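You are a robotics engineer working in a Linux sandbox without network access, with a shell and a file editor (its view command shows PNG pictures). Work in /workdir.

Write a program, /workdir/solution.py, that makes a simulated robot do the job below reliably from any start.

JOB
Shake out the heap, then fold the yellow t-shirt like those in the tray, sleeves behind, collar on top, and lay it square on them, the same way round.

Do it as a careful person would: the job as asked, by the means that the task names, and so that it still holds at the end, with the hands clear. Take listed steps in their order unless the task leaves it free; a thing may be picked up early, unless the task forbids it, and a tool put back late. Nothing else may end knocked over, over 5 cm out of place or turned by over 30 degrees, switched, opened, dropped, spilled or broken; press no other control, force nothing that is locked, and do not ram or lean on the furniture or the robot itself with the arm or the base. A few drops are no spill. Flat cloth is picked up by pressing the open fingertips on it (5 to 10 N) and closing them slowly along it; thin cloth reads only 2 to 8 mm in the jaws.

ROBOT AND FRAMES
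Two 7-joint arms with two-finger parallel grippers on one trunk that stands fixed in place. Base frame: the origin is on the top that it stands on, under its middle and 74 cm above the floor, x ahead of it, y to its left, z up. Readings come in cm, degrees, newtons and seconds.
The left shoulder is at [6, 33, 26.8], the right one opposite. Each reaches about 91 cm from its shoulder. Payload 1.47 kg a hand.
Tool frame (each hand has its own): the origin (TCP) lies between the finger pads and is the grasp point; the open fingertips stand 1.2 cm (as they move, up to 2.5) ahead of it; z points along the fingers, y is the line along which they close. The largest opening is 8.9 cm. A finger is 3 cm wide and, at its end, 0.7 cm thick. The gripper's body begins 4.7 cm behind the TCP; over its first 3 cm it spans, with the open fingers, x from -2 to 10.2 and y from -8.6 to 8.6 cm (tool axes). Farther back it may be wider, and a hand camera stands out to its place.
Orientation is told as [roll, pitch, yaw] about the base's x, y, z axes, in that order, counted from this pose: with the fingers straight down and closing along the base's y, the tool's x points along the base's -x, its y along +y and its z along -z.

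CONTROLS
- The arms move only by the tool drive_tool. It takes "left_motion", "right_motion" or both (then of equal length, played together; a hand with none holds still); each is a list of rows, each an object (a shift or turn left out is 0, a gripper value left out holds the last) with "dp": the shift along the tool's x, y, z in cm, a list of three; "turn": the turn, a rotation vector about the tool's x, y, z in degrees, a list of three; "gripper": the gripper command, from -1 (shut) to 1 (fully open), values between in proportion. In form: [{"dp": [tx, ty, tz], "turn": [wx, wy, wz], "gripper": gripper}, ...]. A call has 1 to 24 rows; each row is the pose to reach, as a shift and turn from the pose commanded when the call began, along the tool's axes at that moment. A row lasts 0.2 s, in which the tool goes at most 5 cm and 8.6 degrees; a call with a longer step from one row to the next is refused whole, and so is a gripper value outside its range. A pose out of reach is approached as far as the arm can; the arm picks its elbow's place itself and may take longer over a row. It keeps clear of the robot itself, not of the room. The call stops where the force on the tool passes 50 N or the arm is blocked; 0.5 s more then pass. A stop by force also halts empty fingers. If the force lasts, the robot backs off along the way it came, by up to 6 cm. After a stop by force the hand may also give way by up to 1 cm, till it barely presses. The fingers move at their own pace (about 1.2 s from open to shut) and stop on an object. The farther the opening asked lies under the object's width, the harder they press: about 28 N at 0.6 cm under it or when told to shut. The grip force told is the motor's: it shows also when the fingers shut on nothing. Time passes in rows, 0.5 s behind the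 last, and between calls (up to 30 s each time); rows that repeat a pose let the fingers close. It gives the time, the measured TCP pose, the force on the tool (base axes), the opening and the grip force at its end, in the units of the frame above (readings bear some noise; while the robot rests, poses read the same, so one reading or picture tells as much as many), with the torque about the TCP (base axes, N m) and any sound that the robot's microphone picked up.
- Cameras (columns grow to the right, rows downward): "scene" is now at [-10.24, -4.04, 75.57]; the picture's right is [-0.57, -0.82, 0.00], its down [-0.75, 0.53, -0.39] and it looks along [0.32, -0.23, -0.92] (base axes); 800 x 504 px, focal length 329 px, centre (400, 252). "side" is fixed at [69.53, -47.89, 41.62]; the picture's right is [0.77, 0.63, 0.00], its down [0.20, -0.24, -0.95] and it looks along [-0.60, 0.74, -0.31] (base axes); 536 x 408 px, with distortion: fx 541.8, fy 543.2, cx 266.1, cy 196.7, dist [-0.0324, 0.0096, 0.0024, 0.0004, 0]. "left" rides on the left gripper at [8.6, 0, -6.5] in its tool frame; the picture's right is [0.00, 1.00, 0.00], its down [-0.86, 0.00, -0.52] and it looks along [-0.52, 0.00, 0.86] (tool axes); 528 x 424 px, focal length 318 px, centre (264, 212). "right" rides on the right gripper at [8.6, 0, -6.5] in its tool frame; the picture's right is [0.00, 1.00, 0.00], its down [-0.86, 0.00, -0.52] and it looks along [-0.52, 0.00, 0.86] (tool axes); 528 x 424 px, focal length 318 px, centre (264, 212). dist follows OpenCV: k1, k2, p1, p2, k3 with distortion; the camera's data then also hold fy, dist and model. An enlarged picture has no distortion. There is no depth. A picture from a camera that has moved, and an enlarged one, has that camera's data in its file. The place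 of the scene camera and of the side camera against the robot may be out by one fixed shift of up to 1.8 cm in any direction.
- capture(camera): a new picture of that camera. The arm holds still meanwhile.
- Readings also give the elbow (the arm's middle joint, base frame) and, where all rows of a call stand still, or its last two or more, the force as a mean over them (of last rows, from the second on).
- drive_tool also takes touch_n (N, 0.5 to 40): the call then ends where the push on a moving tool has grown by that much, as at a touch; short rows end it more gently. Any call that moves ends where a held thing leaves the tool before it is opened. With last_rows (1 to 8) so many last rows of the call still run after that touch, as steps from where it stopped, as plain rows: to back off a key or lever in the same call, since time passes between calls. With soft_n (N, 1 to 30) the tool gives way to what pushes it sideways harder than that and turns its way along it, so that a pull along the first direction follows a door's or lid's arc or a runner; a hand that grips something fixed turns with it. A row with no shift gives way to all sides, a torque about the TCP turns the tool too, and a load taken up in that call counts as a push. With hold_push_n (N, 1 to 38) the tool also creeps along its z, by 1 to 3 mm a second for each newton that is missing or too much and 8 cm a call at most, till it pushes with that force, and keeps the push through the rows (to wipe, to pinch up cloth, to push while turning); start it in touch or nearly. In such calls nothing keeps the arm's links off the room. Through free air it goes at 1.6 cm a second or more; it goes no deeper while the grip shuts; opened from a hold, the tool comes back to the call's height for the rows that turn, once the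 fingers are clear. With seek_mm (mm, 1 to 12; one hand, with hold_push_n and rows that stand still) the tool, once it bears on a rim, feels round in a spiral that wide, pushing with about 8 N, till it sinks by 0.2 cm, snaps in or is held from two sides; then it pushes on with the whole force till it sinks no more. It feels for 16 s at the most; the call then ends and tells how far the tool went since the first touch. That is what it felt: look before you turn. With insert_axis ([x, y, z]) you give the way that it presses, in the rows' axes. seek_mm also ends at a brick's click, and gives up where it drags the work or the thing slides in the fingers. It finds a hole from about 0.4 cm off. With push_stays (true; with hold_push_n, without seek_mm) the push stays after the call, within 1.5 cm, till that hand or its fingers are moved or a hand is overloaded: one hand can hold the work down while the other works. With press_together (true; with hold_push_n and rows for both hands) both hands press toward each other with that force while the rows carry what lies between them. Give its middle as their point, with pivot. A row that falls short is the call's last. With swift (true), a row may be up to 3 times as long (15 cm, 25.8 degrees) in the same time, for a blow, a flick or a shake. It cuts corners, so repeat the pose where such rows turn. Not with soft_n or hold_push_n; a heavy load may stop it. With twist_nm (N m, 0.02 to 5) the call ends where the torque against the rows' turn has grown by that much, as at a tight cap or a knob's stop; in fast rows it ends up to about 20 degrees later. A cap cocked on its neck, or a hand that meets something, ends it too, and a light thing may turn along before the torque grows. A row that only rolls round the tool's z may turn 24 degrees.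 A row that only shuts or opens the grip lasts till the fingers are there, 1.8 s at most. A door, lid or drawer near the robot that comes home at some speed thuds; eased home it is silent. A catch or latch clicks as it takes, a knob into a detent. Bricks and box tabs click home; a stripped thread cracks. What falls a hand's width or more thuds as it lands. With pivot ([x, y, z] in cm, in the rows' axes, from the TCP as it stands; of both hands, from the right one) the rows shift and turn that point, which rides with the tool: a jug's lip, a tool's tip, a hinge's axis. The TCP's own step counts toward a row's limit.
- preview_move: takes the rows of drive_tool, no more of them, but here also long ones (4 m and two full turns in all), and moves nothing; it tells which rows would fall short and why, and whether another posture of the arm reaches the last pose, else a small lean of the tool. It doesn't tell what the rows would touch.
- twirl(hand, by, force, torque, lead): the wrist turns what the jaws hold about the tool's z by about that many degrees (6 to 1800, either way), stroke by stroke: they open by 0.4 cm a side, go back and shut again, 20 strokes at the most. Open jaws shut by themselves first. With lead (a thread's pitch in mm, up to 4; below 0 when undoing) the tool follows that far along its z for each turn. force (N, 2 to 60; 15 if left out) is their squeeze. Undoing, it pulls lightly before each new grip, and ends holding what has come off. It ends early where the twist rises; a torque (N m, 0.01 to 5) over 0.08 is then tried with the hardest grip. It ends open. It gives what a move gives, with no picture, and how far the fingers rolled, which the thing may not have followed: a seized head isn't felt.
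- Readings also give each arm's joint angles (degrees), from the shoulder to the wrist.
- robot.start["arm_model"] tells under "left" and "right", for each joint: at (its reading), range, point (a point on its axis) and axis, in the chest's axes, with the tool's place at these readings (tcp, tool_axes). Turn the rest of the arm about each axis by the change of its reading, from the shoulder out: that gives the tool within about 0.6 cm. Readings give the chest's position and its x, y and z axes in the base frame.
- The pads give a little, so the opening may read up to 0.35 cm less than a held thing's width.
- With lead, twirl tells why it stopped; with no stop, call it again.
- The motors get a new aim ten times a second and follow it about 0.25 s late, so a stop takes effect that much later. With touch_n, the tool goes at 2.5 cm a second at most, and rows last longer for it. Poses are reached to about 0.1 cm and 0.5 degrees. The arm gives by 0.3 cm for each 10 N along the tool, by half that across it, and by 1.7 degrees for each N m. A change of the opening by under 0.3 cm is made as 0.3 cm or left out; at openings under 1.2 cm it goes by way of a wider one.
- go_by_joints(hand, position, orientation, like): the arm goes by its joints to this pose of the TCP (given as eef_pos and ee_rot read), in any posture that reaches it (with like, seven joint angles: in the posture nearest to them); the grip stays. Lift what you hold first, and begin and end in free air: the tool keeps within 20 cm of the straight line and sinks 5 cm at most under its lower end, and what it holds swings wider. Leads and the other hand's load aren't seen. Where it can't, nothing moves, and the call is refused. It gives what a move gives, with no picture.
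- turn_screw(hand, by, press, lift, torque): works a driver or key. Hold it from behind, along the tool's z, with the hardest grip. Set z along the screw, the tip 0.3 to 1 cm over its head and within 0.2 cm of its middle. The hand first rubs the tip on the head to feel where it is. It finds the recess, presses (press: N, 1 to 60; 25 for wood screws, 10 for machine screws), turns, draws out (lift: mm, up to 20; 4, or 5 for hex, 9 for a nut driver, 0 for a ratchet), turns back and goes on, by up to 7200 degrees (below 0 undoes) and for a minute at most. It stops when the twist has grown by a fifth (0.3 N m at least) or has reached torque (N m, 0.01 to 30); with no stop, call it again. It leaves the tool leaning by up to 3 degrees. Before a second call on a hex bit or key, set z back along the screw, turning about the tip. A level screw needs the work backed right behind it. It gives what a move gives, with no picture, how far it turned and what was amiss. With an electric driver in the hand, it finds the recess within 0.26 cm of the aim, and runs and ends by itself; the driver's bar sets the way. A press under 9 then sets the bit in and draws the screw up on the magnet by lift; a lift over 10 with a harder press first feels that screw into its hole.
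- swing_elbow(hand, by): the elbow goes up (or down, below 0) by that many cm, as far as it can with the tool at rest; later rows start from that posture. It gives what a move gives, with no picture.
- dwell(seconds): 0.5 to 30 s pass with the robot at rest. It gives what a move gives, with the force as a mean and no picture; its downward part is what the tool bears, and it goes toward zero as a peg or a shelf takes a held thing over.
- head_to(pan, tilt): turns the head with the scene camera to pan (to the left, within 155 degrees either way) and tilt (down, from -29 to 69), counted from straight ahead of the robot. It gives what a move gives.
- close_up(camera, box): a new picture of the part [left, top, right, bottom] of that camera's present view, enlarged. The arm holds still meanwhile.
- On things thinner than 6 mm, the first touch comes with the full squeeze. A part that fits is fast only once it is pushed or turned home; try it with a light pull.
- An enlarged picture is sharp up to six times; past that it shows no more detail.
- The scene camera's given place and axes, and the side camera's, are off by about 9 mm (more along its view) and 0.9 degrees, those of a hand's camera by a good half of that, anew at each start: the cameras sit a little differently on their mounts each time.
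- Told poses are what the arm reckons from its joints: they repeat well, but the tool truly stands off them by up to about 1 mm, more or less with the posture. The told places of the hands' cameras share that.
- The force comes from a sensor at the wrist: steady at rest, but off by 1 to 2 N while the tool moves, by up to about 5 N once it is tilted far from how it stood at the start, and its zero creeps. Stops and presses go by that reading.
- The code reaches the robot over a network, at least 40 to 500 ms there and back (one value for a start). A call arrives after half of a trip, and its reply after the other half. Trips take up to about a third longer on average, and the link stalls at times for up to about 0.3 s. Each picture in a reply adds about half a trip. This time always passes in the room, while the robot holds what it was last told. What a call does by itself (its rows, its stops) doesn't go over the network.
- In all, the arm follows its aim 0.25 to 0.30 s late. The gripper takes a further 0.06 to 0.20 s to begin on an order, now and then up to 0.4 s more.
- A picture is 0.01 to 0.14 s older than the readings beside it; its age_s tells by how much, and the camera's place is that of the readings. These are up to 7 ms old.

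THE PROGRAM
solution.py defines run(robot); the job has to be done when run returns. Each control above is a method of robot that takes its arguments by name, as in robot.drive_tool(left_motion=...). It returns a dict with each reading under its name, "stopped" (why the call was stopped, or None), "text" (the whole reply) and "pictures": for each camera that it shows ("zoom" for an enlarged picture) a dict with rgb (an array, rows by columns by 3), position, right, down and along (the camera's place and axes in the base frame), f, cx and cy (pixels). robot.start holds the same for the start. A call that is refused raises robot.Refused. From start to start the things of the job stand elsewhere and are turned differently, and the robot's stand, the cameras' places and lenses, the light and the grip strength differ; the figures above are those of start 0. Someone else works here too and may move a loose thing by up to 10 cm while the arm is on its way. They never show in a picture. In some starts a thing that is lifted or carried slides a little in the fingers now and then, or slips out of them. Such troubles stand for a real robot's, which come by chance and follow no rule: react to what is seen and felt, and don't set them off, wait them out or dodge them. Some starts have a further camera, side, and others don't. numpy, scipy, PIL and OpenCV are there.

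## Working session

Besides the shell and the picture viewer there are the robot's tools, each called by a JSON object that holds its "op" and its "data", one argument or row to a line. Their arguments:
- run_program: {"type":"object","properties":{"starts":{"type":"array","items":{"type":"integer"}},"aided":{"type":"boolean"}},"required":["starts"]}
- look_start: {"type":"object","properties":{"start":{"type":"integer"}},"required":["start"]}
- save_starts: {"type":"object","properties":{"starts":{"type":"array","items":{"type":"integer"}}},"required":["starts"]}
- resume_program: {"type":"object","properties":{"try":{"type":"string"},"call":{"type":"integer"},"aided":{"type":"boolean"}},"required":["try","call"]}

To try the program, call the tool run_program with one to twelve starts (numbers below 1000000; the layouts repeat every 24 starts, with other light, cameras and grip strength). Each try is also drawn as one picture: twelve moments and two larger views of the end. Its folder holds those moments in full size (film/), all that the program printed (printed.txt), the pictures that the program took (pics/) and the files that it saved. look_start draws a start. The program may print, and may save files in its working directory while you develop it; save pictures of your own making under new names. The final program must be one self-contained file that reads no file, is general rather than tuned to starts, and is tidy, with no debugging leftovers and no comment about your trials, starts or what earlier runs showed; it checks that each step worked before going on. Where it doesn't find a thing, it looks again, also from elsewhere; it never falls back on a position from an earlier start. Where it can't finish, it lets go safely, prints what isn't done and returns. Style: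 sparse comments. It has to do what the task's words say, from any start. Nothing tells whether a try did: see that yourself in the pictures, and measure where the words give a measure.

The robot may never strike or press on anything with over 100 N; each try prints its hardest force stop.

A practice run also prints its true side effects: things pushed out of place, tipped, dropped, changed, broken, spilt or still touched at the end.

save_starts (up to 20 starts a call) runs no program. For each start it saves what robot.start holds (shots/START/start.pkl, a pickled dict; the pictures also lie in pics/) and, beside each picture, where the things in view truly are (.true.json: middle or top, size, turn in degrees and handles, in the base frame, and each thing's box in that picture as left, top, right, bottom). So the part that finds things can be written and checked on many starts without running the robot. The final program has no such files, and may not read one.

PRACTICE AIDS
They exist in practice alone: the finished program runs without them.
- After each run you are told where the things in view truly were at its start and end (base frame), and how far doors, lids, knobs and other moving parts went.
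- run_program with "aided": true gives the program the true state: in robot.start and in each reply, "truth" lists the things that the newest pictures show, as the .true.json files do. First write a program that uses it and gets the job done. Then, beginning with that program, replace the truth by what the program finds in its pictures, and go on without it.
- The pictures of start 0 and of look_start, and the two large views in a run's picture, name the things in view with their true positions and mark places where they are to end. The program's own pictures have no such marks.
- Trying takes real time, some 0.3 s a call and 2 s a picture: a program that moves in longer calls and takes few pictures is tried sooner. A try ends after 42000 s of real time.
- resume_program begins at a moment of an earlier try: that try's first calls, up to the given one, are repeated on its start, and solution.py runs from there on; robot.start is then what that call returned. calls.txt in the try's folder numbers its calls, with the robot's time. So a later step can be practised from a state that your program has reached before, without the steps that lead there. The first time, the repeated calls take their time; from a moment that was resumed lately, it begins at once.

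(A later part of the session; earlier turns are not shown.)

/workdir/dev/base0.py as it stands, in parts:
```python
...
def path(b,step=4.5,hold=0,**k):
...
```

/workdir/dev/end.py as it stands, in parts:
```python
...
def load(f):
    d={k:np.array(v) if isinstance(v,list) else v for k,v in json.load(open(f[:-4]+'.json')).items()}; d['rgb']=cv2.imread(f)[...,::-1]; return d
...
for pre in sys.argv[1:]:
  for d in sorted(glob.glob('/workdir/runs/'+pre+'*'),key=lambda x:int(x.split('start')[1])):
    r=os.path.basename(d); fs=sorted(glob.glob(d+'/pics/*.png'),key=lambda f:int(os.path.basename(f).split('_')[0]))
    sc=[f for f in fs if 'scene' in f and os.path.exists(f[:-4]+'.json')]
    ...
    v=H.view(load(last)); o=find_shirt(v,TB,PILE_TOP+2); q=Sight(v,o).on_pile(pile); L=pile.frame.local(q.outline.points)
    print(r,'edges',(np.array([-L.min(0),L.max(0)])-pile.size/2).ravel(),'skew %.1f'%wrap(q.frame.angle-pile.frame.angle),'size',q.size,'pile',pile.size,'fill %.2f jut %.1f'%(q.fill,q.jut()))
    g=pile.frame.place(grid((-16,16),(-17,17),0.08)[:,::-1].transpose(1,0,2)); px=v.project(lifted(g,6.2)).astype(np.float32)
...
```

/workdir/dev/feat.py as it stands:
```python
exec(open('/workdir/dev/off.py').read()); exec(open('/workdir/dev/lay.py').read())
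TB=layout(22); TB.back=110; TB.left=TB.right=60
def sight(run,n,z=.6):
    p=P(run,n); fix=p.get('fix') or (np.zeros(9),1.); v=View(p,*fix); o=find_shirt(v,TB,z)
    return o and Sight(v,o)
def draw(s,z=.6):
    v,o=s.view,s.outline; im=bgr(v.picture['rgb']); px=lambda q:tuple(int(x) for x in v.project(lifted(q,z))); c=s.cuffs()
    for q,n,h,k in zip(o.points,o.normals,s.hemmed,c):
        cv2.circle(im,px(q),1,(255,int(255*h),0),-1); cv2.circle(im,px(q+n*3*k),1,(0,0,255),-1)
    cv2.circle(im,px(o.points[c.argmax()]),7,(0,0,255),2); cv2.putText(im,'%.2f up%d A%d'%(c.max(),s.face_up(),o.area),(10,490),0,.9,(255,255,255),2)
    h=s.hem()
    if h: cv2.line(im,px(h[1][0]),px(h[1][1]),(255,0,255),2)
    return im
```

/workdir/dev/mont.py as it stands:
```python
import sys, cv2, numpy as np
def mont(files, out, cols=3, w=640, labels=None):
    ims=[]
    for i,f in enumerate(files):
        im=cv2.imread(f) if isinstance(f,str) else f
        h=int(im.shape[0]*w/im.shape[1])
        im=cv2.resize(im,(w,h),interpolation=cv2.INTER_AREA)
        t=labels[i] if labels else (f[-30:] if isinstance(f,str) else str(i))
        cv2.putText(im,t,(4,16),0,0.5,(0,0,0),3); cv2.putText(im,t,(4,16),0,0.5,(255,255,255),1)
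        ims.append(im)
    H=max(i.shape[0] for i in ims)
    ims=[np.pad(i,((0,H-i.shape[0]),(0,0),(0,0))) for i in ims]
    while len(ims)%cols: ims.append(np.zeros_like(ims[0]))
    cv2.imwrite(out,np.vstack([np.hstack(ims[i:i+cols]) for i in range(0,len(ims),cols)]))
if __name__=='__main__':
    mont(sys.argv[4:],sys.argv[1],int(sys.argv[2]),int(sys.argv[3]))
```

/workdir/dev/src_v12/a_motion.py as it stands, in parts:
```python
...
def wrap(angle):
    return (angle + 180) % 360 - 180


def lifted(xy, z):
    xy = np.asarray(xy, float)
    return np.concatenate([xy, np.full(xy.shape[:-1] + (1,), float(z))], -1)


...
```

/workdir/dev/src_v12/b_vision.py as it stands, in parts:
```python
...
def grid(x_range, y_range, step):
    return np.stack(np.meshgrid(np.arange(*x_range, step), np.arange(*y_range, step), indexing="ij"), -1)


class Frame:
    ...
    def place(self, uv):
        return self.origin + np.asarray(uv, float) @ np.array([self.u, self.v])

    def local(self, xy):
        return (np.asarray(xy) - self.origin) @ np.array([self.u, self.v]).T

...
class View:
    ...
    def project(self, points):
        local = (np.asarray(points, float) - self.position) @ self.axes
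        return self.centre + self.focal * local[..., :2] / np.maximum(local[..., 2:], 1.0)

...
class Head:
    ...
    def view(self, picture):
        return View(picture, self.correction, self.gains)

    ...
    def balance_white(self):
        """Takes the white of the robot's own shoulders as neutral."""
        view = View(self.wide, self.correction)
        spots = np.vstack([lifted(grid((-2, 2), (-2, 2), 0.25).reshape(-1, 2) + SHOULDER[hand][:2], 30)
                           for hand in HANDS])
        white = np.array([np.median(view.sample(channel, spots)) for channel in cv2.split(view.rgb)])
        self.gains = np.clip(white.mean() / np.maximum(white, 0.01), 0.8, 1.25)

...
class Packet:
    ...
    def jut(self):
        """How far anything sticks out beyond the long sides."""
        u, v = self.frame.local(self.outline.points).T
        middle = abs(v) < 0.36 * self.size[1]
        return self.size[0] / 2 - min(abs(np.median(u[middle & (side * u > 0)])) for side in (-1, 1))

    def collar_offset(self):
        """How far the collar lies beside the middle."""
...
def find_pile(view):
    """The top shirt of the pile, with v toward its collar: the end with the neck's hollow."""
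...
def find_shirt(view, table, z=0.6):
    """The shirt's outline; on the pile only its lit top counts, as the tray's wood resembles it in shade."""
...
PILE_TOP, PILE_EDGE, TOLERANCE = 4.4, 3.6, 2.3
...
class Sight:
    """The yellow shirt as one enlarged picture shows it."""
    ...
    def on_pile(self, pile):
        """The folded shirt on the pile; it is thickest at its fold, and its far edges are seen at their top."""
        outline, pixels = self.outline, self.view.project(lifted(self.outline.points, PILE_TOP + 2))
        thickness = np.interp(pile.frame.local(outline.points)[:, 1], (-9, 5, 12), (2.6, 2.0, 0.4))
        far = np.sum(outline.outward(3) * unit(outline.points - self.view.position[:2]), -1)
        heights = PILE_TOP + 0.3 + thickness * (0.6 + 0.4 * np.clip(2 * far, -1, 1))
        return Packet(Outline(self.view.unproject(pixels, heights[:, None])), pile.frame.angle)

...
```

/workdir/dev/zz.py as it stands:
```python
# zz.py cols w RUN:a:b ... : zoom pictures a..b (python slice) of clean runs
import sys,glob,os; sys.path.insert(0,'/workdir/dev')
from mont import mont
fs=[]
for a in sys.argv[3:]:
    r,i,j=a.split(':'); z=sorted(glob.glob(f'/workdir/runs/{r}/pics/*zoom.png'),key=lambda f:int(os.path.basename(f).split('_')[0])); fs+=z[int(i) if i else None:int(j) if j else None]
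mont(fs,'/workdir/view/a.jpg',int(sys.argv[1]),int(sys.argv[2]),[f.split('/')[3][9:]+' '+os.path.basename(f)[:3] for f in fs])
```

{"op": "run_program", "data": {
  "starts": [626,627,628,629,631,633,636,637,642,643,644,694]
}}

```text
start 626: the program ran to its end; ended at 330 s after 203 calls; force stops 0; side effects: none; picture: runs/063_start626/film.png
truly, at the start (base frame, cm): yellow t-shirt middle [14.1, -15.7, 3.2], its own corners (two of the hem, then the upper outer ends) [[14.5, -23.6, 0.1], [13.6, -16.4, 0.1], [23.9, -10.8, 0.1], [6.4, -21.2, 0.1]], the middle of its top edge [16.3, -7.3, 0.5], 20% lying open
truly, at the end (base frame, cm): yellow t-shirt middle [-24.1, -21.9, 5.8], its own corners (two of the hem, then the upper outer ends) [[-33.2, -16.0, 6.0], [-25.8, -12.5, 5.4], [-22.1, -15.4, 5.9], [-25.6, -17.1, 5.8]], the middle of its top edge [-29.2, -11.4, 4.8], 29% lying open; folded green t-shirt middle [-24.1, -21.2, 3.6], turned 25.0 degrees; folded blue t-shirt middle [-24.2, -21.6, 1.5], turned 22.0 degrees; clothes tray middle [-24.3, -21.6, 1.3], turned -66.0 degrees
The shirt is folded and lies on the pile.

start 627: the program ran to its end; ended at 232 s after 158 calls; force stops 0; side effects: none; picture: runs/063_start627/film.png
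truly, at the start (base frame, cm): yellow t-shirt middle [40.7, 9.1, 3.2], its own corners (two of the hem, then the upper outer ends) [[48.6, 9.5, 0.1], [41.4, 8.6, 0.1], [35.8, 18.9, 0.1], [46.2, 1.4, 0.1]], the middle of its top edge [32.3, 11.3, 0.5], 20% lying open; folded green t-shirt middle [45.3, -28.8, 3.6], turned 66.0 degrees; folded blue t-shirt middle [45.5, -29.7, 1.5], turned 63.0 degrees; clothes tray middle [45.4, -29.2, 1.3], turned -25.0 degrees
truly, at the end (base frame, cm): yellow t-shirt middle [45.3, -28.7, 5.9], its own corners (two of the hem, then the upper outer ends) [[35.1, -29.4, 5.3], [39.1, -19.8, 5.5], [41.6, -30.1, 5.4], [40.7, -31.7, 5.6]], the middle of its top edge [34.8, -23.6, 4.4], 29% lying open; folded green t-shirt middle [45.3, -28.8, 3.6], turned 66.0 degrees; folded blue t-shirt middle [45.5, -29.7, 1.5], turned 63.0 degrees; clothes tray middle [45.4, -29.2, 1.3], turned -25.0 degrees
The shirt is folded and lies on the pile.

start 628: the program ran to its end; ended at 281 s after 204 calls; force stops 0; side effects: none; picture: runs/063_start628/film.png
truly, at the start (base frame, cm): yellow t-shirt middle [14.1, -15.7, 3.2], its own corners (two of the hem, then the upper outer ends) [[14.5, -23.6, 0.1], [13.6, -16.4, 0.1], [23.9, -10.8, 0.1], [6.4, -21.2, 0.1]], the middle of its top edge [16.3, -7.3, 0.5], 20% lying open
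truly, at the end (base frame, cm): yellow t-shirt middle [-23.8, -17.7, 5.9], its own corners (two of the hem, then the upper outer ends) [[-30.0, -11.8, 6.0], [-25.1, -9.4, 5.7], [-22.0, -10.3, 6.0], [-25.1, -15.4, 6.6]], the middle of its top edge [-29.3, -7.3, 4.8], 29% lying open; folded green t-shirt middle [-23.9, -16.8, 3.6], turned 24.0 degrees; folded blue t-shirt middle [-24.1, -17.1, 1.5], turned 22.0 degrees; clothes tray middle [-24.1, -17.2, 1.3], turned -67.0 degrees
The shirt is folded and lies on the pile.

start 629: the program ran to its end; ended at 330 s after 204 calls; force stops 0; side effects: none; picture: runs/063_start629/film.png
truly, at the start (base frame, cm): yellow t-shirt middle [14.1, -15.7, 3.2], its own corners (two of the hem, then the upper outer ends) [[14.5, -23.6, 0.1], [13.6, -16.4, 0.1], [23.9, -10.8, 0.1], [6.4, -21.2, 0.1]], the middle of its top edge [16.3, -7.3, 0.5], 20% lying open
truly, at the end (base frame, cm): yellow t-shirt middle [-25.3, -24.1, 5.9], its own corners (two of the hem, then the upper outer ends) [[-29.8, -16.0, 5.6], [-23.4, -13.6, 5.5], [-26.4, -18.4, 7.0], [-23.2, -21.9, 5.8]], the middle of its top edge [-26.5, -13.5, 4.9], 28% lying open; folded green t-shirt middle [-25.6, -23.4, 3.6], turned 5.0 degrees; clothes tray middle [-25.9, -23.7, 1.3], turned -86.0 degrees
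The shirt is folded and lies on the pile.

start 631: the program ran to its end; ended at 307 s after 205 calls; force stops 0; side effects: none; picture: runs/063_start631/film.png
truly, at the start (base frame, cm): yellow t-shirt middle [14.1, -15.7, 3.2], its own corners (two of the hem, then the upper outer ends) [[14.5, -23.6, 0.1], [13.6, -16.4, 0.1], [23.9, -10.8, 0.1], [6.4, -21.2, 0.1]], the middle of its top edge [16.3, -7.3, 0.5], 20% lying open
truly, at the end (base frame, cm): yellow t-shirt middle [-28.1, -22.1, 5.9], its own corners (two of the hem, then the upper outer ends) [[-30.2, -12.9, 6.5], [-26.0, -12.8, 5.9], [-24.7, -18.9, 6.5], [-23.3, -21.1, 5.8]], the middle of its top edge [-28.3, -11.4, 5.0], 25% lying open; folded green t-shirt middle [-28.1, -21.4, 3.6], turned -5.0 degrees; folded blue t-shirt middle [-28.0, -21.5, 1.5], turned -8.0 degrees; clothes tray middle [-28.5, -21.6, 1.3], turned -97.0 degrees
The shirt is folded and lies on the pile.

start 633: the program ran to its end; ended at 842 s after 525 calls; force stops 0; side effects: none; picture: runs/063_start633/film.png
truly, at the start (base frame, cm): yellow t-shirt middle [50.7, 9.1, 3.2], its own corners (two of the hem, then the upper outer ends) [[58.6, 9.5, 0.1], [51.4, 8.6, 0.1], [45.8, 18.9, 0.1], [56.2, 1.4, 0.1]], the middle of its top edge [42.3, 11.3, 0.5], 20% lying open; folded green t-shirt middle [54.1, -27.3, 3.6], turned 65.0 degrees; folded blue t-shirt middle [54.3, -28.2, 1.5], turned 63.0 degrees
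truly, at the end (base frame, cm): yellow t-shirt middle [54.2, -27.7, 5.9], its own corners (two of the hem, then the upper outer ends) [[43.3, -27.5, 5.3], [47.5, -19.5, 5.2], [50.7, -27.2, 5.4], [46.3, -32.4, 6.6]], the middle of its top edge [44.7, -22.7, 4.8], 28% lying open; folded green t-shirt middle [54.1, -27.3, 3.6], turned 65.0 degrees; folded blue t-shirt middle [54.3, -28.2, 1.5], turned 63.0 degrees; clothes tray middle [54.3, -27.7, 1.3], turned -26.0 degrees
Starting over: the shirt does not lie square on the pile.
Trying again: the cloth is not in the fingers.
Trying again: the cloth is out of reach.
The shirt is folded and lies on the pile.

start 636: the program ran to its end; ended at 803 s after 538 calls; force stops 0; side effects: none; picture: runs/063_start636/film.png
truly, at the start (base frame, cm): yellow t-shirt middle [14.1, -15.7, 3.2], its own corners (two of the hem, then the upper outer ends) [[14.5, -23.6, 0.1], [13.6, -16.4, 0.1], [23.9, -10.8, 0.1], [6.4, -21.2, 0.1]], the middle of its top edge [16.3, -7.3, 0.5], 20% lying open
truly, at the end (base frame, cm): yellow t-shirt middle [-15.4, -24.9, 5.9], its own corners (two of the hem, then the upper outer ends) [[-18.6, -17.4, 6.1], [-8.4, -13.0, 5.6], [-8.4, -21.8, 5.7], [-21.3, -23.3, 5.6]], the middle of its top edge [-16.7, -13.2, 4.8], 29% lying open; folded green t-shirt middle [-16.1, -24.0, 3.6], turned 5.0 degrees; folded blue t-shirt middle [-16.7, -24.0, 1.5], turned 2.0 degrees; clothes tray middle [-16.4, -24.3, 1.3], turned -86.0 degrees
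Starting over: the shirt does not lie square on the pile.
The shirt is folded and lies on the pile.

start 637: the program ran to its end; ended at 301 s after 203 calls; force stops 0; side effects: none; picture: runs/063_start637/film.png
truly, at the start (base frame, cm): yellow t-shirt middle [14.1, -15.7, 3.2], its own corners (two of the hem, then the upper outer ends) [[14.5, -23.6, 0.1], [13.6, -16.4, 0.1], [23.9, -10.8, 0.1], [6.4, -21.2, 0.1]], the middle of its top edge [16.3, -7.3, 0.5], 20% lying open
truly, at the end (base frame, cm): yellow t-shirt middle [-24.3, -19.1, 5.8], its own corners (two of the hem, then the upper outer ends) [[-31.1, -11.3, 5.4], [-23.8, -9.4, 6.3], [-21.8, -11.7, 6.2], [-24.9, -14.9, 5.3]], the middle of its top edge [-29.3, -8.9, 4.8], 29% lying open; folded green t-shirt middle [-24.4, -18.6, 3.6], turned 20.0 degrees; folded blue t-shirt middle [-24.9, -18.8, 1.5], turned 18.0 degrees; clothes tray middle [-24.6, -18.9, 1.3], turned -71.0 degrees
The shirt is folded and lies on the pile.

start 642: the program ran to its end; ended at 224 s after 158 calls; force stops 0; side effects: none; picture: runs/063_start642/film.png
truly, at the start (base frame, cm): yellow t-shirt middle [40.7, 9.1, 3.2], its own corners (two of the hem, then the upper outer ends) [[48.6, 9.5, 0.1], [41.4, 8.6, 0.1], [35.8, 18.9, 0.1], [46.2, 1.4, 0.1]], the middle of its top edge [32.3, 11.3, 0.5], 20% lying open; folded green t-shirt middle [43.8, -33.1, 3.6], turned 81.0 degrees
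truly, at the end (base frame, cm): yellow t-shirt middle [44.1, -33.2, 5.8], its own corners (two of the hem, then the upper outer ends) [[33.7, -36.8, 5.4], [35.7, -26.1, 5.2], [40.0, -32.5, 5.2], [40.0, -38.7, 5.6]], the middle of its top edge [33.1, -31.5, 4.8], 30% lying open; folded green t-shirt middle [43.8, -33.1, 3.6], turned 81.0 degrees; folded blue t-shirt middle [44.0, -32.9, 1.5], turned 78.0 degrees; clothes tray middle [44.0, -33.4, 1.3], turned -11.0 degrees
The shirt is folded and lies on the pile.

start 643: the program ran to its end; ended at 343 s after 214 calls; force stops 0; side effects: none; picture: runs/063_start643/film.png
truly, at the start (base frame, cm): yellow t-shirt middle [19.1, -15.7, 3.2], its own corners (two of the hem, then the upper outer ends) [[19.5, -23.6, 0.1], [18.6, -16.4, 0.1], [28.9, -10.8, 0.1], [11.4, -21.2, 0.1]], the middle of its top edge [21.3, -7.3, 0.5], 20% lying open
truly, at the end (base frame, cm): yellow t-shirt middle [-22.7, -17.4, 5.8], its own corners (two of the hem, then the upper outer ends) [[-30.0, -9.3, 5.6], [-22.4, -5.5, 5.2], [-19.1, -13.4, 5.6], [-24.7, -16.5, 5.2]], the middle of its top edge [-27.7, -7.5, 5.0], 28% lying open; folded green t-shirt middle [-22.9, -16.7, 3.6], turned 19.0 degrees; folded blue t-shirt middle [-23.4, -16.9, 1.5], turned 17.0 degrees; clothes tray middle [-23.1, -17.1, 1.3], turned -72.0 degrees
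The shirt is folded and lies on the pile.

start 644: the program ran to its end; ended at 228 s after 159 calls; force stops 0; side effects: none; picture: runs/063_start644/film.png
truly, at the start (base frame, cm): yellow t-shirt middle [41.3, 10.9, 3.2], its own corners (two of the hem, then the upper outer ends) [[33.4, 10.5, 0.1], [40.6, 11.4, 0.1], [46.2, 1.1, 0.1], [35.8, 18.6, 0.1]], the middle of its top edge [49.7, 8.7, 0.5], 21% lying open; folded green t-shirt middle [40.1, -29.8, 3.6], turned 111.0 degrees; folded blue t-shirt middle [40.3, -30.2, 1.5], turned 109.0 degrees; clothes tray middle [40.5, -30.0, 1.3], turned 20.0 degrees
truly, at the end (base frame, cm): yellow t-shirt middle [40.1, -30.3, 5.9], its own corners (two of the hem, then the upper outer ends) [[33.3, -37.6, 5.8], [29.7, -29.4, 5.5], [36.4, -33.1, 5.1], [40.7, -35.0, 5.5]], the middle of its top edge [30.0, -35.4, 4.5], 29% lying open; folded green t-shirt middle [40.1, -29.8, 3.6], turned 111.0 degrees; folded blue t-shirt middle [40.3, -30.2, 1.5], turned 109.0 degrees; clothes tray middle [40.5, -30.0, 1.3], turned 20.0 degrees
The shirt is folded and lies on the pile.

start 694: the program ran to its end; ended at 351 s after 254 calls; force stops 0; side effects: none; picture: runs/063_start694/film.png
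truly, at the start (base frame, cm): yellow t-shirt middle [59.1, -20.7, 3.2], its own corners (two of the hem, then the upper outer ends) [[59.5, -28.6, 0.1], [58.6, -21.4, 0.1], [68.9, -15.8, 0.1], [51.4, -26.2, 0.1]], the middle of its top edge [61.3, -12.3, 0.5], 20% lying open; folded green t-shirt middle [31.4, -22.1, 3.6], turned 14.0 degrees; folded blue t-shirt middle [30.5, -22.2, 1.5], turned 11.0 degrees; clothes tray middle [31.2, -22.4, 1.3], turned -78.0 degrees
truly, at the end (base frame, cm): yellow t-shirt middle [31.3, -22.8, 6.0], its own corners (two of the hem, then the upper outer ends) [[24.2, -13.7, 5.2], [33.5, -14.0, 6.4], [30.9, -21.1, 5.5], [25.1, -21.0, 6.0]], the middle of its top edge [28.5, -11.8, 4.8], 29% lying open; folded green t-shirt middle [31.4, -22.1, 3.6], turned 14.0 degrees; folded blue t-shirt middle [30.5, -22.2, 1.5], turned 11.0 degrees; clothes tray middle [31.2, -22.4, 1.3], turned -78.0 degrees
The shirt is folded and lies on the pile.
```

```bash
cd /workdir; cmp <(cat dev/src_v12/*.py | grep -v "# DEV") solution.py && echo same_v12; python3 dev/end.py 063 | grep -v ^packet
```

```text
same_v12
063_start626 edges [ 1.3 -0.9 -0.4  1.2] skew 3.2 size [19.5 22.4] pile [18.9 22.5] fill 0.88 jut 0.7
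063_start627 edges [-0.3 -1.9  0.7  1.2] skew 0.3 size [19.4 22.3] pile [19. 23.] fill 0.90 jut 0.5
063_start628 edges [ 1.  -0.4 -0.1  1.3] skew 4.0 size [20.1 24.1] pile [19.6 23.7] fill 0.89 jut 0.4
063_start629 edges [ 0.5 -0.9  0.4  0.4] skew 2.5 size [19.7 21.7] pile [18.8 22.6] fill 0.87 jut 0.4
063_start631 edges [ 0.2 -0.7 -0.7  0.5] skew 2.2 size [18.4 22.5] pile [18.9 22.9] fill 0.86 jut 0.8
063_start633 edges [ 0.6 -1.8  1.   0.3] skew -1.8 size [21.1 22.3] pile [19.5 24.1] fill 0.85 jut 0.8
063_start636 edges [-0.  -0.6  1.8  0.4] skew -1.7 size [20.3 22.6] pile [18.7 22.6] fill 0.86 jut 0.7
063_start637 edges [ 0.6 -0.9  0.1  0.7] skew 0.8 size [19.6 22.2] pile [18.8 22.5] fill 0.88 jut 0.6
063_start642 edges [ 0.3 -1.8  1.2  0.5] skew -1.3 size [21.  22.4] pile [19.5 23.4] fill 0.82 jut 0.9
063_start643 edges [ 0.8 -0.9 -0.1  0.6] skew 3.6 size [19.9 22. ] pile [19.  22.8] fill 0.88 jut 0.8
063_start644 edges [ 1.1 -1.7  0.2  1.5] skew 0.3 size [20.5 22.5] pile [19.2 22.7] fill 0.84 jut 1.0
063_start694 edges [ 0.3 -1.1 -0.5  0.3] skew -1.5 size [18.5 22. ] pile [18.7 22.7] fill 0.91 jut 0.3
```

View /workdir/view/a.jpg

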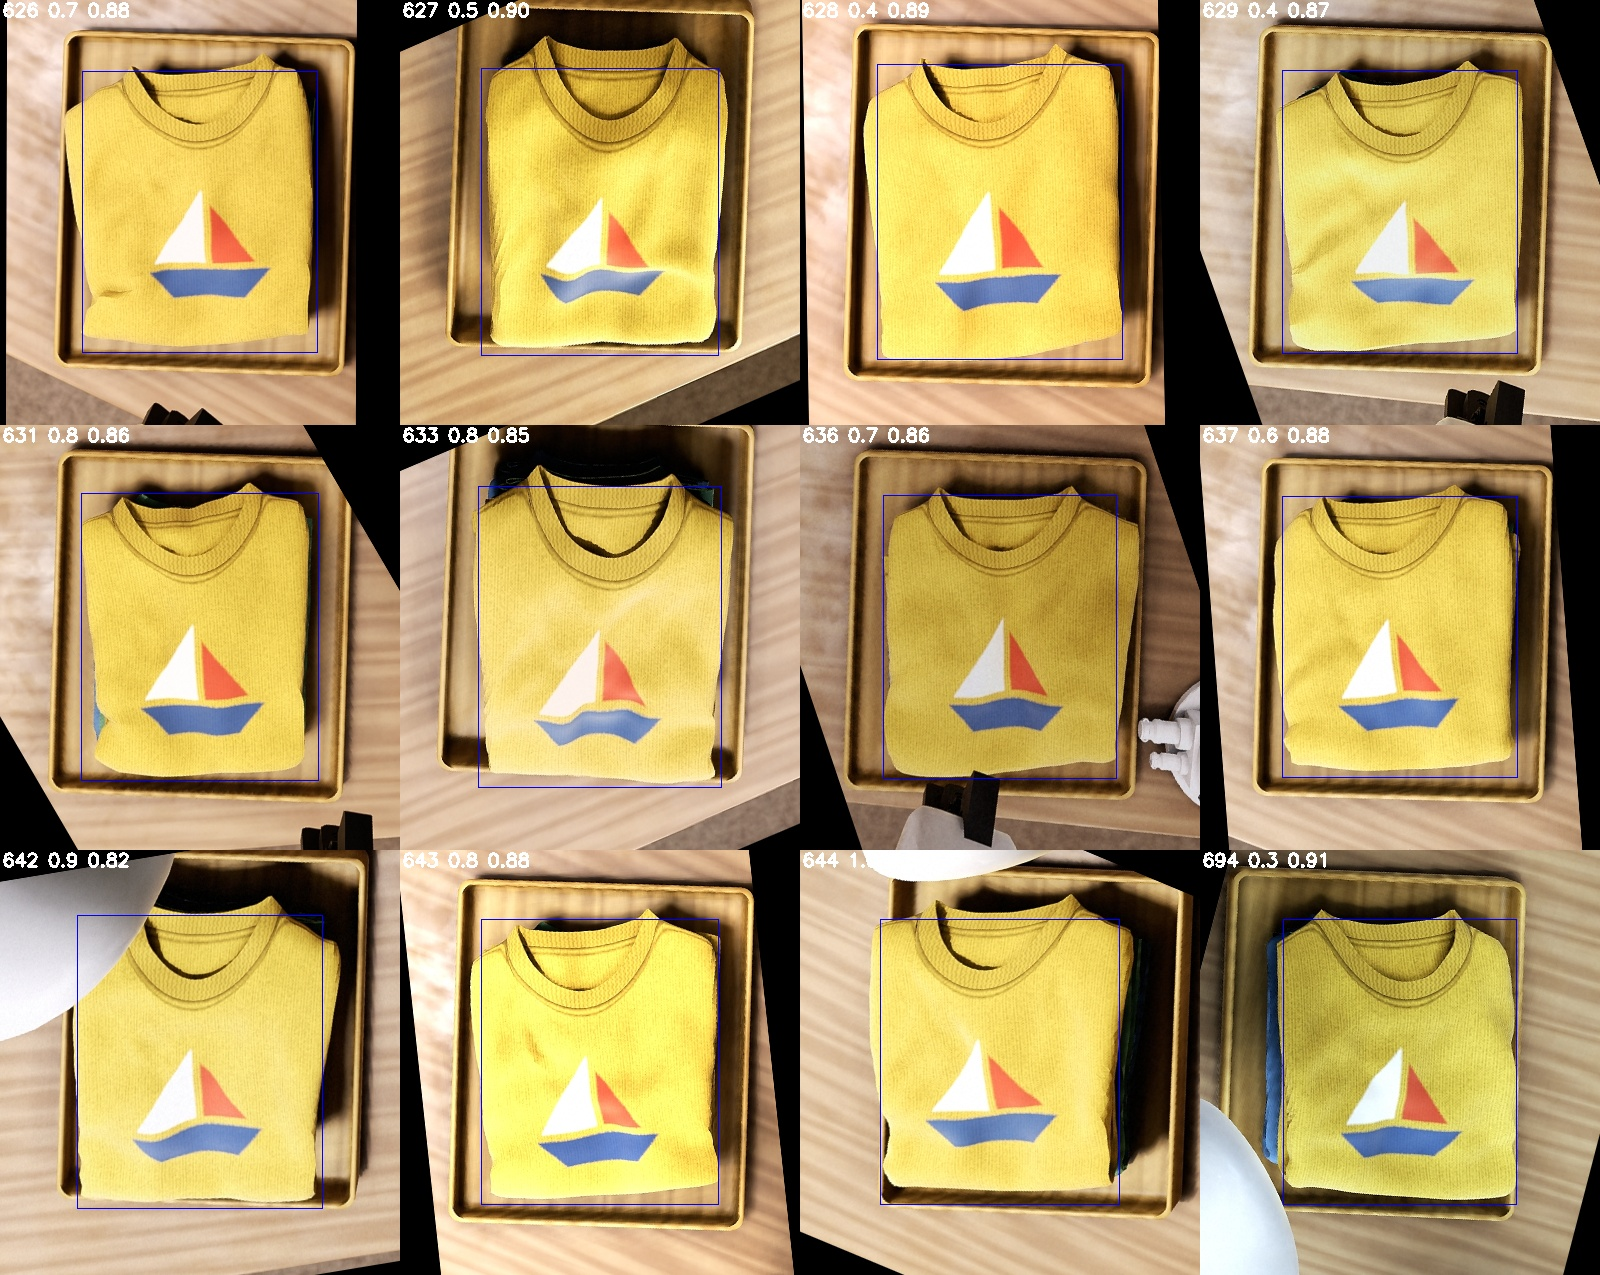

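```bash
cd /workdir; grep -n "TOLERANCE" solution.py; grep -n -A22 "^class Packet" solution.py; grep -n -A14 "def on_pile" solution.py; for s in 633 636; do ls runs/063_start$s/pics | grep zoom.png | sort -n | tr '\n' ' '; echo; done; python3 dev/zz.py 6 266 063_start633:: ; cp view/a.jpg view/b.jpg; python3 dev/zz.py 6 266 063_start636::
```

```text
710:        return np.abs(self.size - pile.size).max() < TOLERANCE and self.fill > 0.815 and self.jut() < 1.35
772:PILE_TOP, PILE_EDGE, TOLERANCE = 4.4, 3.6, 2.3
1546:        if np.abs(edges).max() > TOLERANCE or laid.collar_offset() > 2.5 or skew > 9 or not laid.is_like(pile):
673:class Packet:
674-    """The rectangle round a folded shirt; v points to the end nearest the given bearing."""
675-
676-    def __init__(self, outline, near):
677-        def bulk(angle):
678-            sides = np.abs(outline.normals @ direction(angle)) < 0.3
679-            base = outline.normals @ direction(angle) < -0.95
680-            return wrap(4 * (bearing(outline.outward(2.5)[sides | base]) - angle)) / 4
681-
682-        angle = cv2.minAreaRect(outline.points.astype(np.float32))[2]
683-        angle += 90 * round(wrap(near - angle) / 90)
684-        for _ in range(2):
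685-            off = np.sort(bulk(angle))
686-            angle += off[len(off) // 5:len(off) - len(off) // 5].mean() if len(off) else 0
687-        local = Frame((0, 0), angle).local(outline.points)
688-        self.frame = Frame(Frame((0, 0), angle).place((local.min(0) + local.max(0)) / 2), angle)
689-        self.size = np.ptp(local, axis=0)
690-        self.outline = outline
691-        self.fill = outline.area / self.size.prod()
692-
693-    def jut(self):
694-        """How far anything sticks out beyond the long sides."""
695-        u, v = self.frame.local(self.outline.points).T
794:    def on_pile(self, pile):
795-        """The folded shirt on the pile; it is thickest at its fold, and its far edges are seen at their top."""
796-        outline, pixels = self.outline, self.view.project(lifted(self.outline.points, PILE_TOP + 2))
797-        thickness = np.interp(pile.frame.local(outline.points)[:, 1], (-9, 5, 12), (2.6, 2.0, 0.4))
798-        far = np.sum(outline.outward(3) * unit(outline.points - self.view.position[:2]), -1)
799-        heights = PILE_TOP + 0.3 + thickness * (0.6 + 0.4 * np.clip(2 * far, -1, 1))
800-        return Packet(Outline(self.view.unproject(pixels, heights[:, None])), pile.frame.angle)
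801-
802-    def chest_print(self):
803-        """The points, four to a square cm, at which the print on the chest shows."""
804-        points = grid((-30, 30), (-30, 30), 0.5).reshape(-1, 2) + self.outline.centre
805-        hull = Outline(cv2.convexHull(self.outline.points.astype(np.float32))[:, 0])
806-        points, colours = points[hull.outside(points) < 0], self.view.colours()
807-        return points[self.view.sample(colours["blue"] | colours["red"], lifted(points, 0.6)) > 0.5]
808-
005_zoom.png 008_zoom.png 009_zoom.png 012_zoom.png 013_zoom.png 016_zoom.png 018_zoom.png 035_zoom.png 048_zoom.png 070_zoom.png 092_zoom.png 097_zoom.png 114_zoom.png 126_zoom.png 147_zoom.png 167_zoom.png 172_zoom.png 188_zoom.png 190_zoom.png 200_zoom.png 207_zoom.png 226_zoom.png 228_zoom.png 244_zoom.png 246_zoom.png 248_zoom.png 281_zoom.png 283_zoom.png 296_zoom.png 298_zoom.png 309_zoom.png 320_zoom.png 339_zoom.png 358_zoom.png 363_zoom.png 371_zoom.png 382_zoom.png 401_zoom.png 406_zoom.png 417_zoom.png 436_zoom.png 441_zoom.png 457_zoom.png 459_zoom.png 469_zoom.png 476_zoom.png 495_zoom.png 497_zoom.png 512_zoom.png 514_zoom.png 516_zoom.png 548_zoom.png 
011_zoom.png 020_zoom.png 021_zoom.png 024_zoom.png 025_zoom.png 030_zoom.png 038_zoom.png 044_zoom.png 047_zoom.png 050_zoom.png 070_zoom.png 093_zoom.png 100_zoom.png 119_zoom.png 121_zoom.png 132_zoom.png 139_zoom.png 153_zoom.png 167_zoom.png 169_zoom.png 183_zoom.png 186_zoom.png 189_zoom.png 226_zoom.png 228_zoom.png 242_zoom.png 245_zoom.png 260_zoom.png 272_zoom.png 293_zoom.png 298_zoom.png 310_zoom.png 331_zoom.png 336_zoom.png 351_zoom.png 363_zoom.png 382_zoom.png 387_zoom.png 406_zoom.png 418_zoom.png 438_zoom.png 443_zoom.png 460_zoom.png 462_zoom.png 473_zoom.png 480_zoom.png 493_zoom.png 506_zoom.png 508_zoom.png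 521_zoom.png 524_zoom.png 527_zoom.png 562_zoom.png 
```

View /workdir/view/b.jpg

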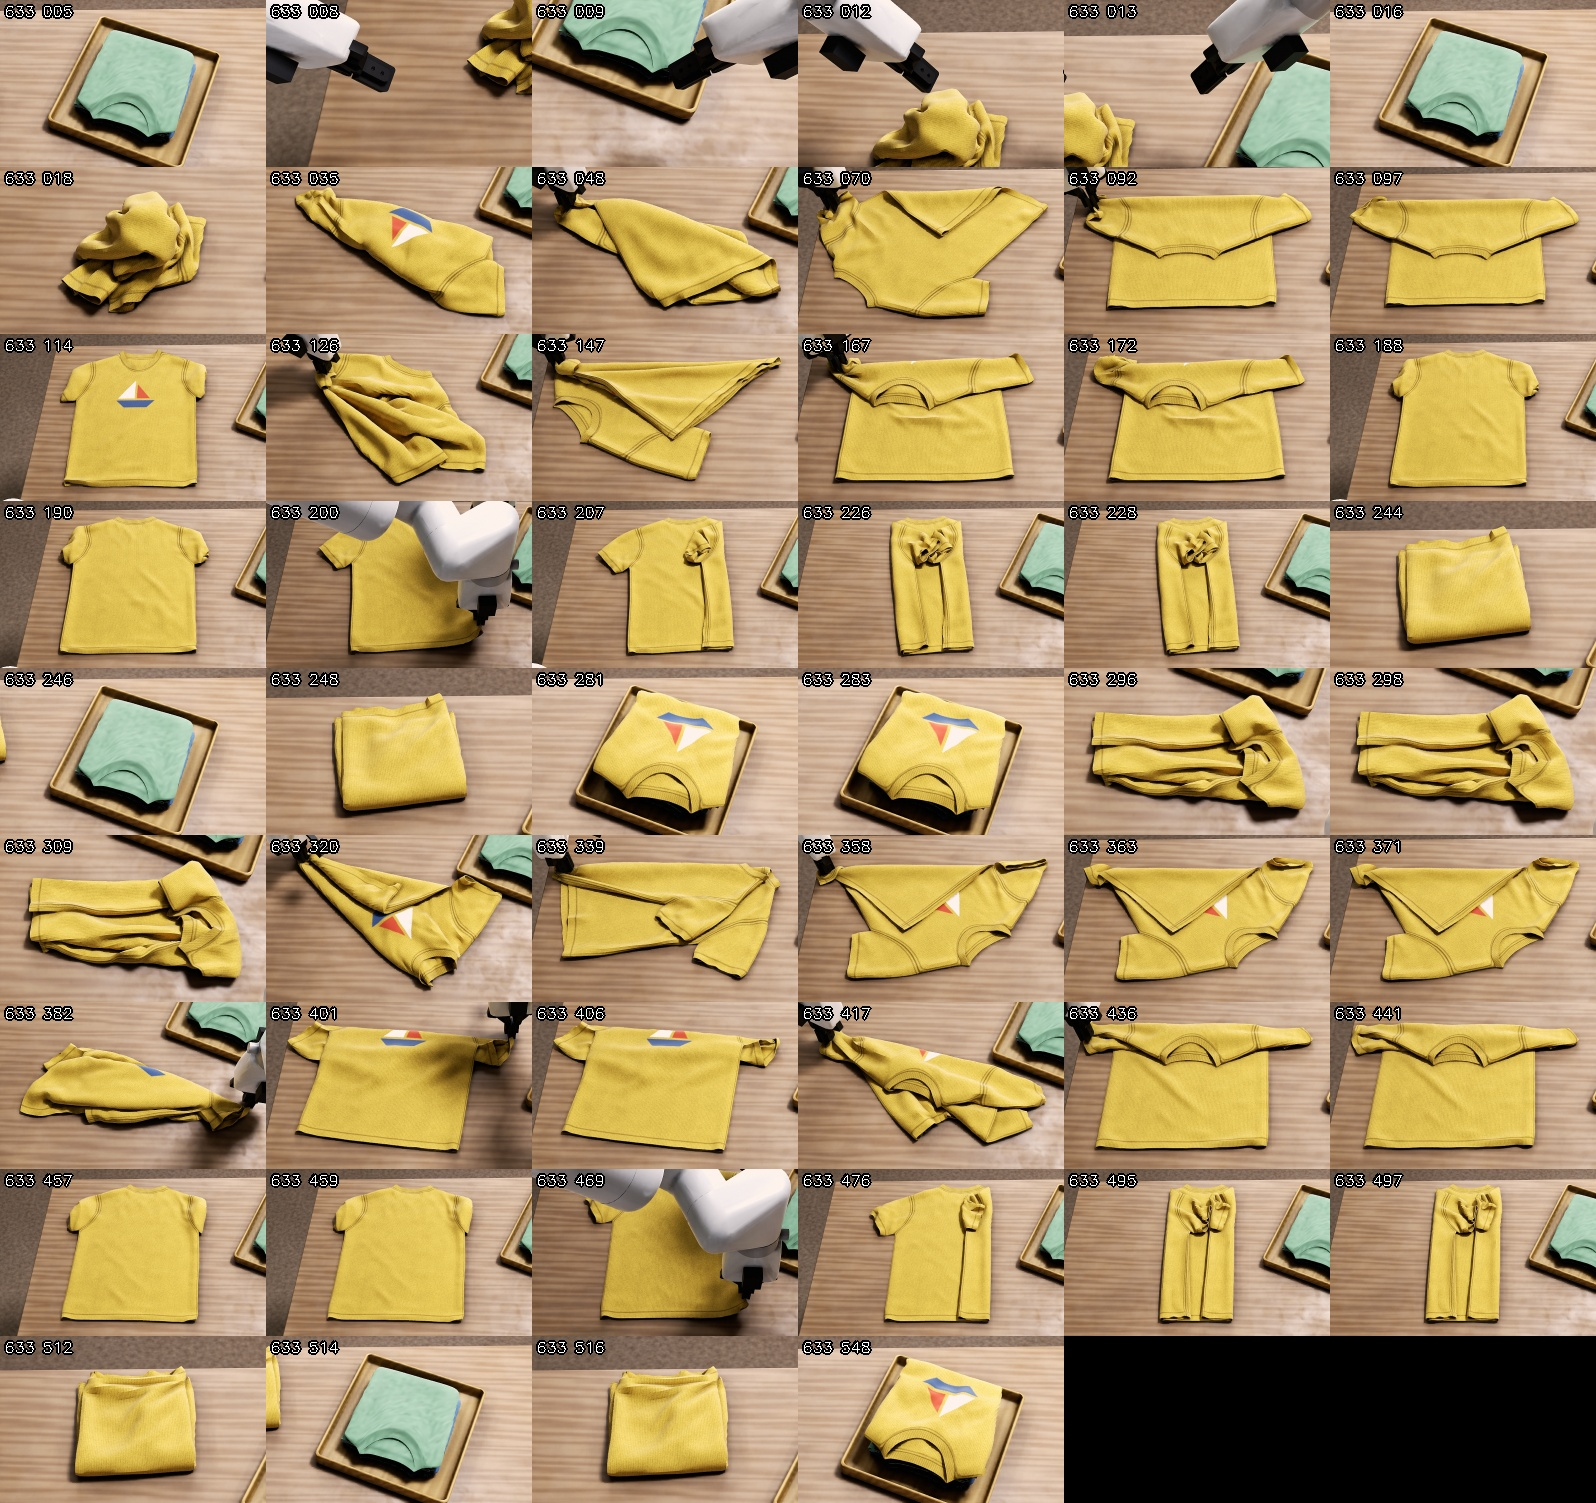

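View /workdir/view/a.jpg

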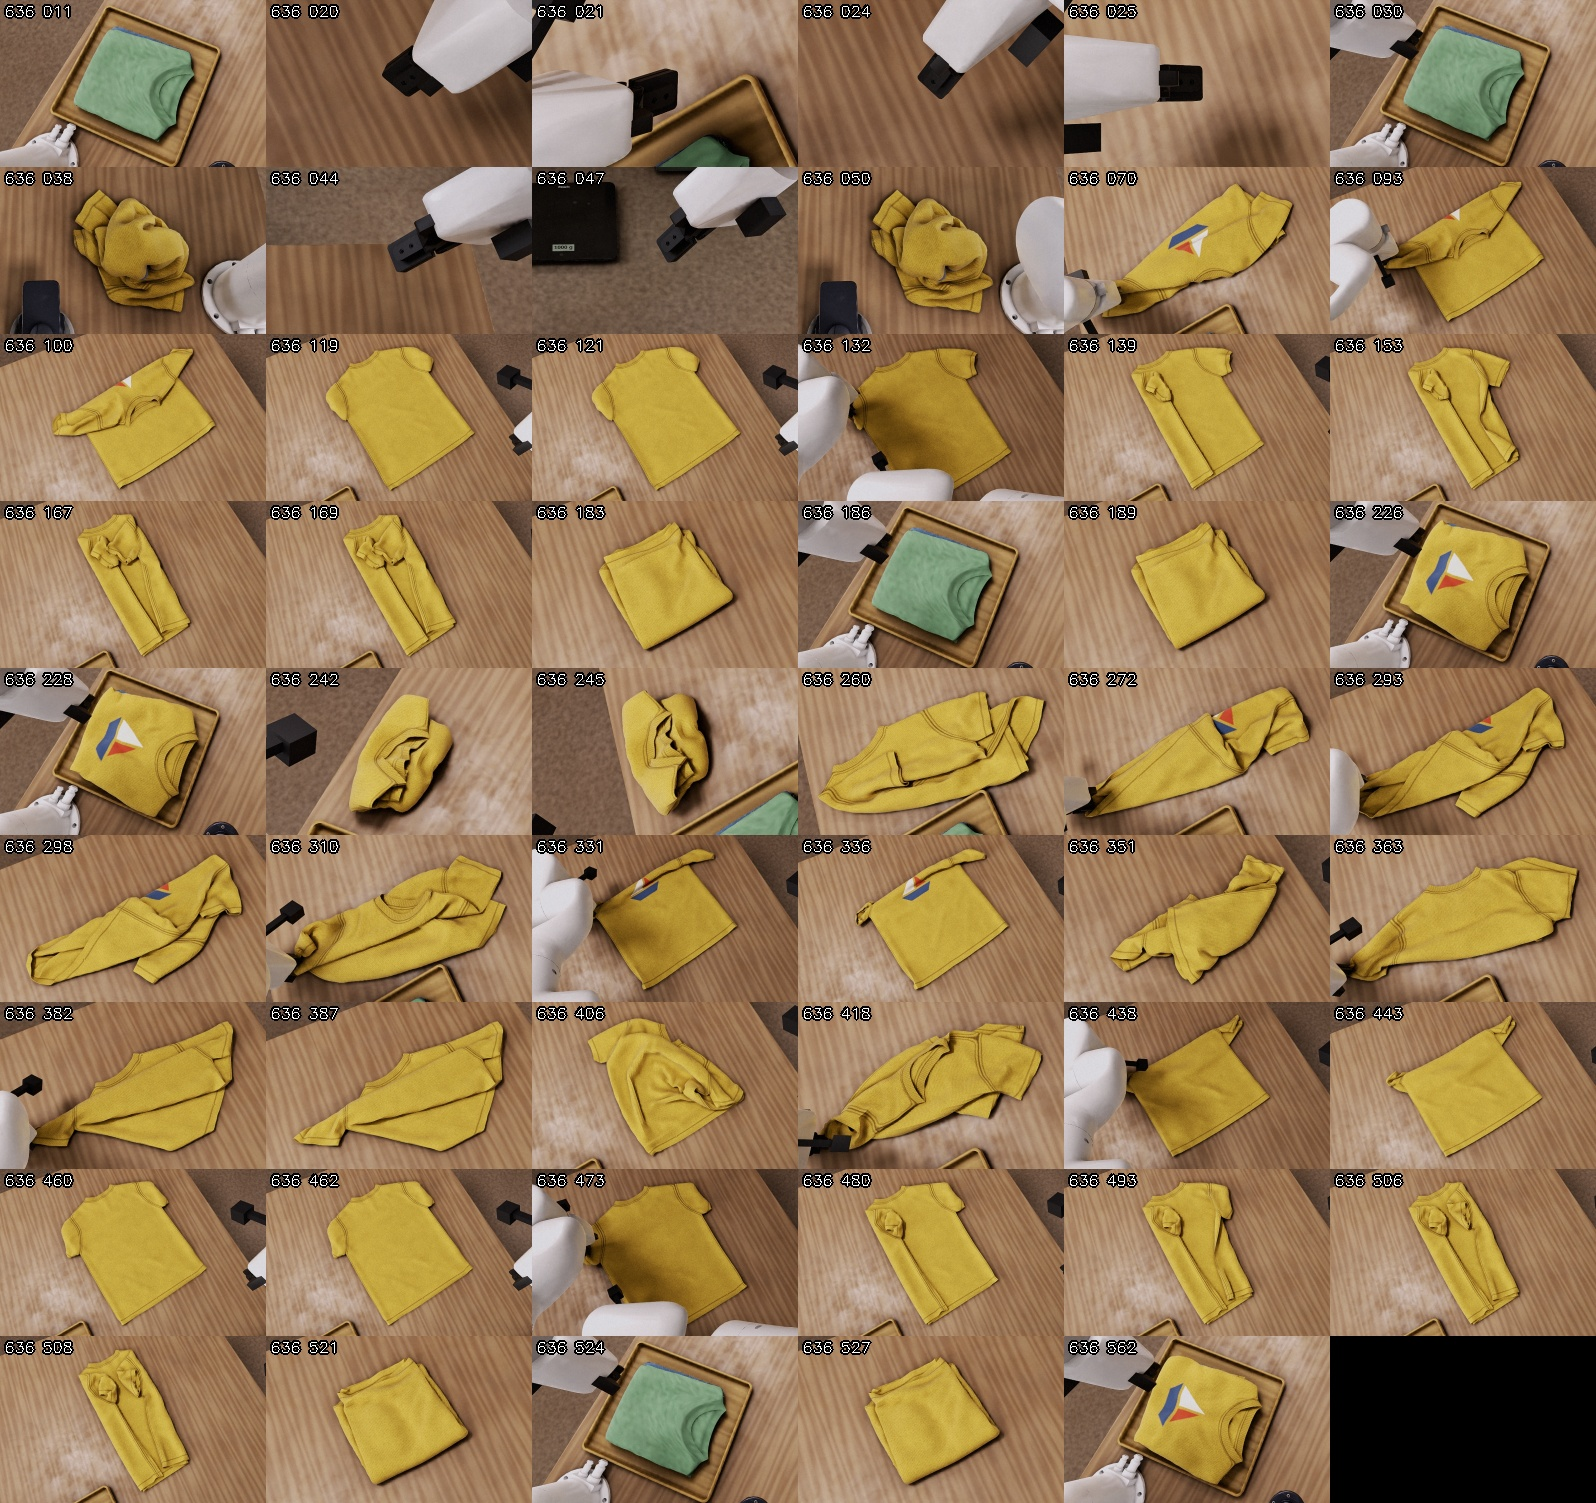

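```bash
cd /workdir; cat > dev/x12.py <<'E'
src=open('/workdir/dev/end.py').read()
exec(src[:src.index('ims=[]')])
ims=[]
for r,pz,lz in (('063_start633',246,281),('063_start636',186,226)):
    d='/workdir/runs/'+r; fs=sorted(glob.glob(d+'/pics/*.png'),key=lambda f:int(os.path.basename(f).split('_')[0]))
    sc=[f for f in fs if 'scene' in f and os.path.exists(f[:-4]+'.json')]
    H=Head(None); H.wide=load([f for f in sc if abs(load(f)['right'][1]+1)<.01 and abs(load(f)['along'][2]+.883)<.01][0]); H.balance_white()
    pile=find_pile(H.view(load(d+'/pics/%03d_zoom.png'%pz))); pile.size+=.8
    v=H.view(load(d+'/pics/%03d_zoom.png'%lz)); o=find_shirt(v,TB,PILE_TOP+2); q=Sight(v,o).on_pile(pile); L=pile.frame.local(q.outline.points)
    print(r,'edges',(np.array([-L.min(0),L.max(0)])-pile.size/2).ravel(),'skew %.1f'%wrap(q.frame.angle-pile.frame.angle),'size',q.size,'pile',pile.size,'fill %.3f jut %.2f collar %.1f'%(q.fill,q.jut(),q.collar_offset()))
    g=pile.frame.place(grid((-16,16),(-17,17),0.08)[:,::-1].transpose(1,0,2)); px=v.project(lifted(g,6.2)).astype(np.float32)
    im=cv2.remap(np.ascontiguousarray(v.picture['rgb'][...,::-1]),px[...,0],px[...,1],1); w,h=pile.size/.16; cx,cy=200,212
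    cv2.rectangle(im,(int(cx-w),int(cy-h)),(int(cx+w),int(cy+h)),(255,0,0),1); ims.append(im)
cv2.imwrite('/workdir/view/a.jpg',np.hstack(ims))
E
python3 dev/x12.py | grep -v ^packet
```

```text
063_start633 edges [ 1.6 -1.9  1.8  1.1] skew -0.1 size [22.9 23.2] pile [19.5 24. ] fill 0.821 jut 1.22 collar 1.2
063_start636 edges [ 0.8 -1.   1.8  0.8] skew 0.3 size [21.3 22.3] pile [18.7 22.5] fill 0.848 jut 1.17 collar 0.0
```

View /workdir/view/a.jpg

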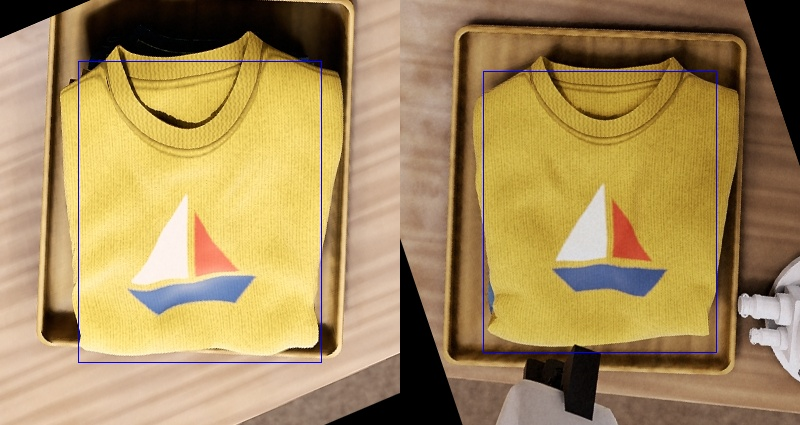

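```bash
cd /workdir; python3 dev/zz.py 6 266 063_start694:6: ; cat runs/063_start*/printed.txt | sort | uniq -c; cmp <(cat dev/src_v12/*.py | grep -v "# DEV") solution.py && echo same_v12; grep -nE "open\(|pickle|truth|DEV|imwrite|imread" solution.py; grep -n "print(" solution.py; awk 'length>120' solution.py | wc -l; python3 -m py_compile solution.py && echo ok
```

```text
      2 Starting over: the shirt does not lie square on the pile.
     12 The shirt is folded and lies on the pile.
      1 Trying again: the cloth is not in the fingers.
      1 Trying again: the cloth is out of reach.
same_v12
802:    def chest_print(self):
810:        return len(self.chest_print()) > 45
1316:        points, chest = sight.outline.points, sight.chest_print()
1527:            print(f"Letting go early: {setback}.")
1586:                print(f"Trying again: {setback}.")
1603:                print(f"Starting over: {spoilt}.")
1612:        print("The shirt is folded and lies on the pile.")
1616:        print(f"The shirt is not neatly folded on the pile: {reason}.")
0
ok
```

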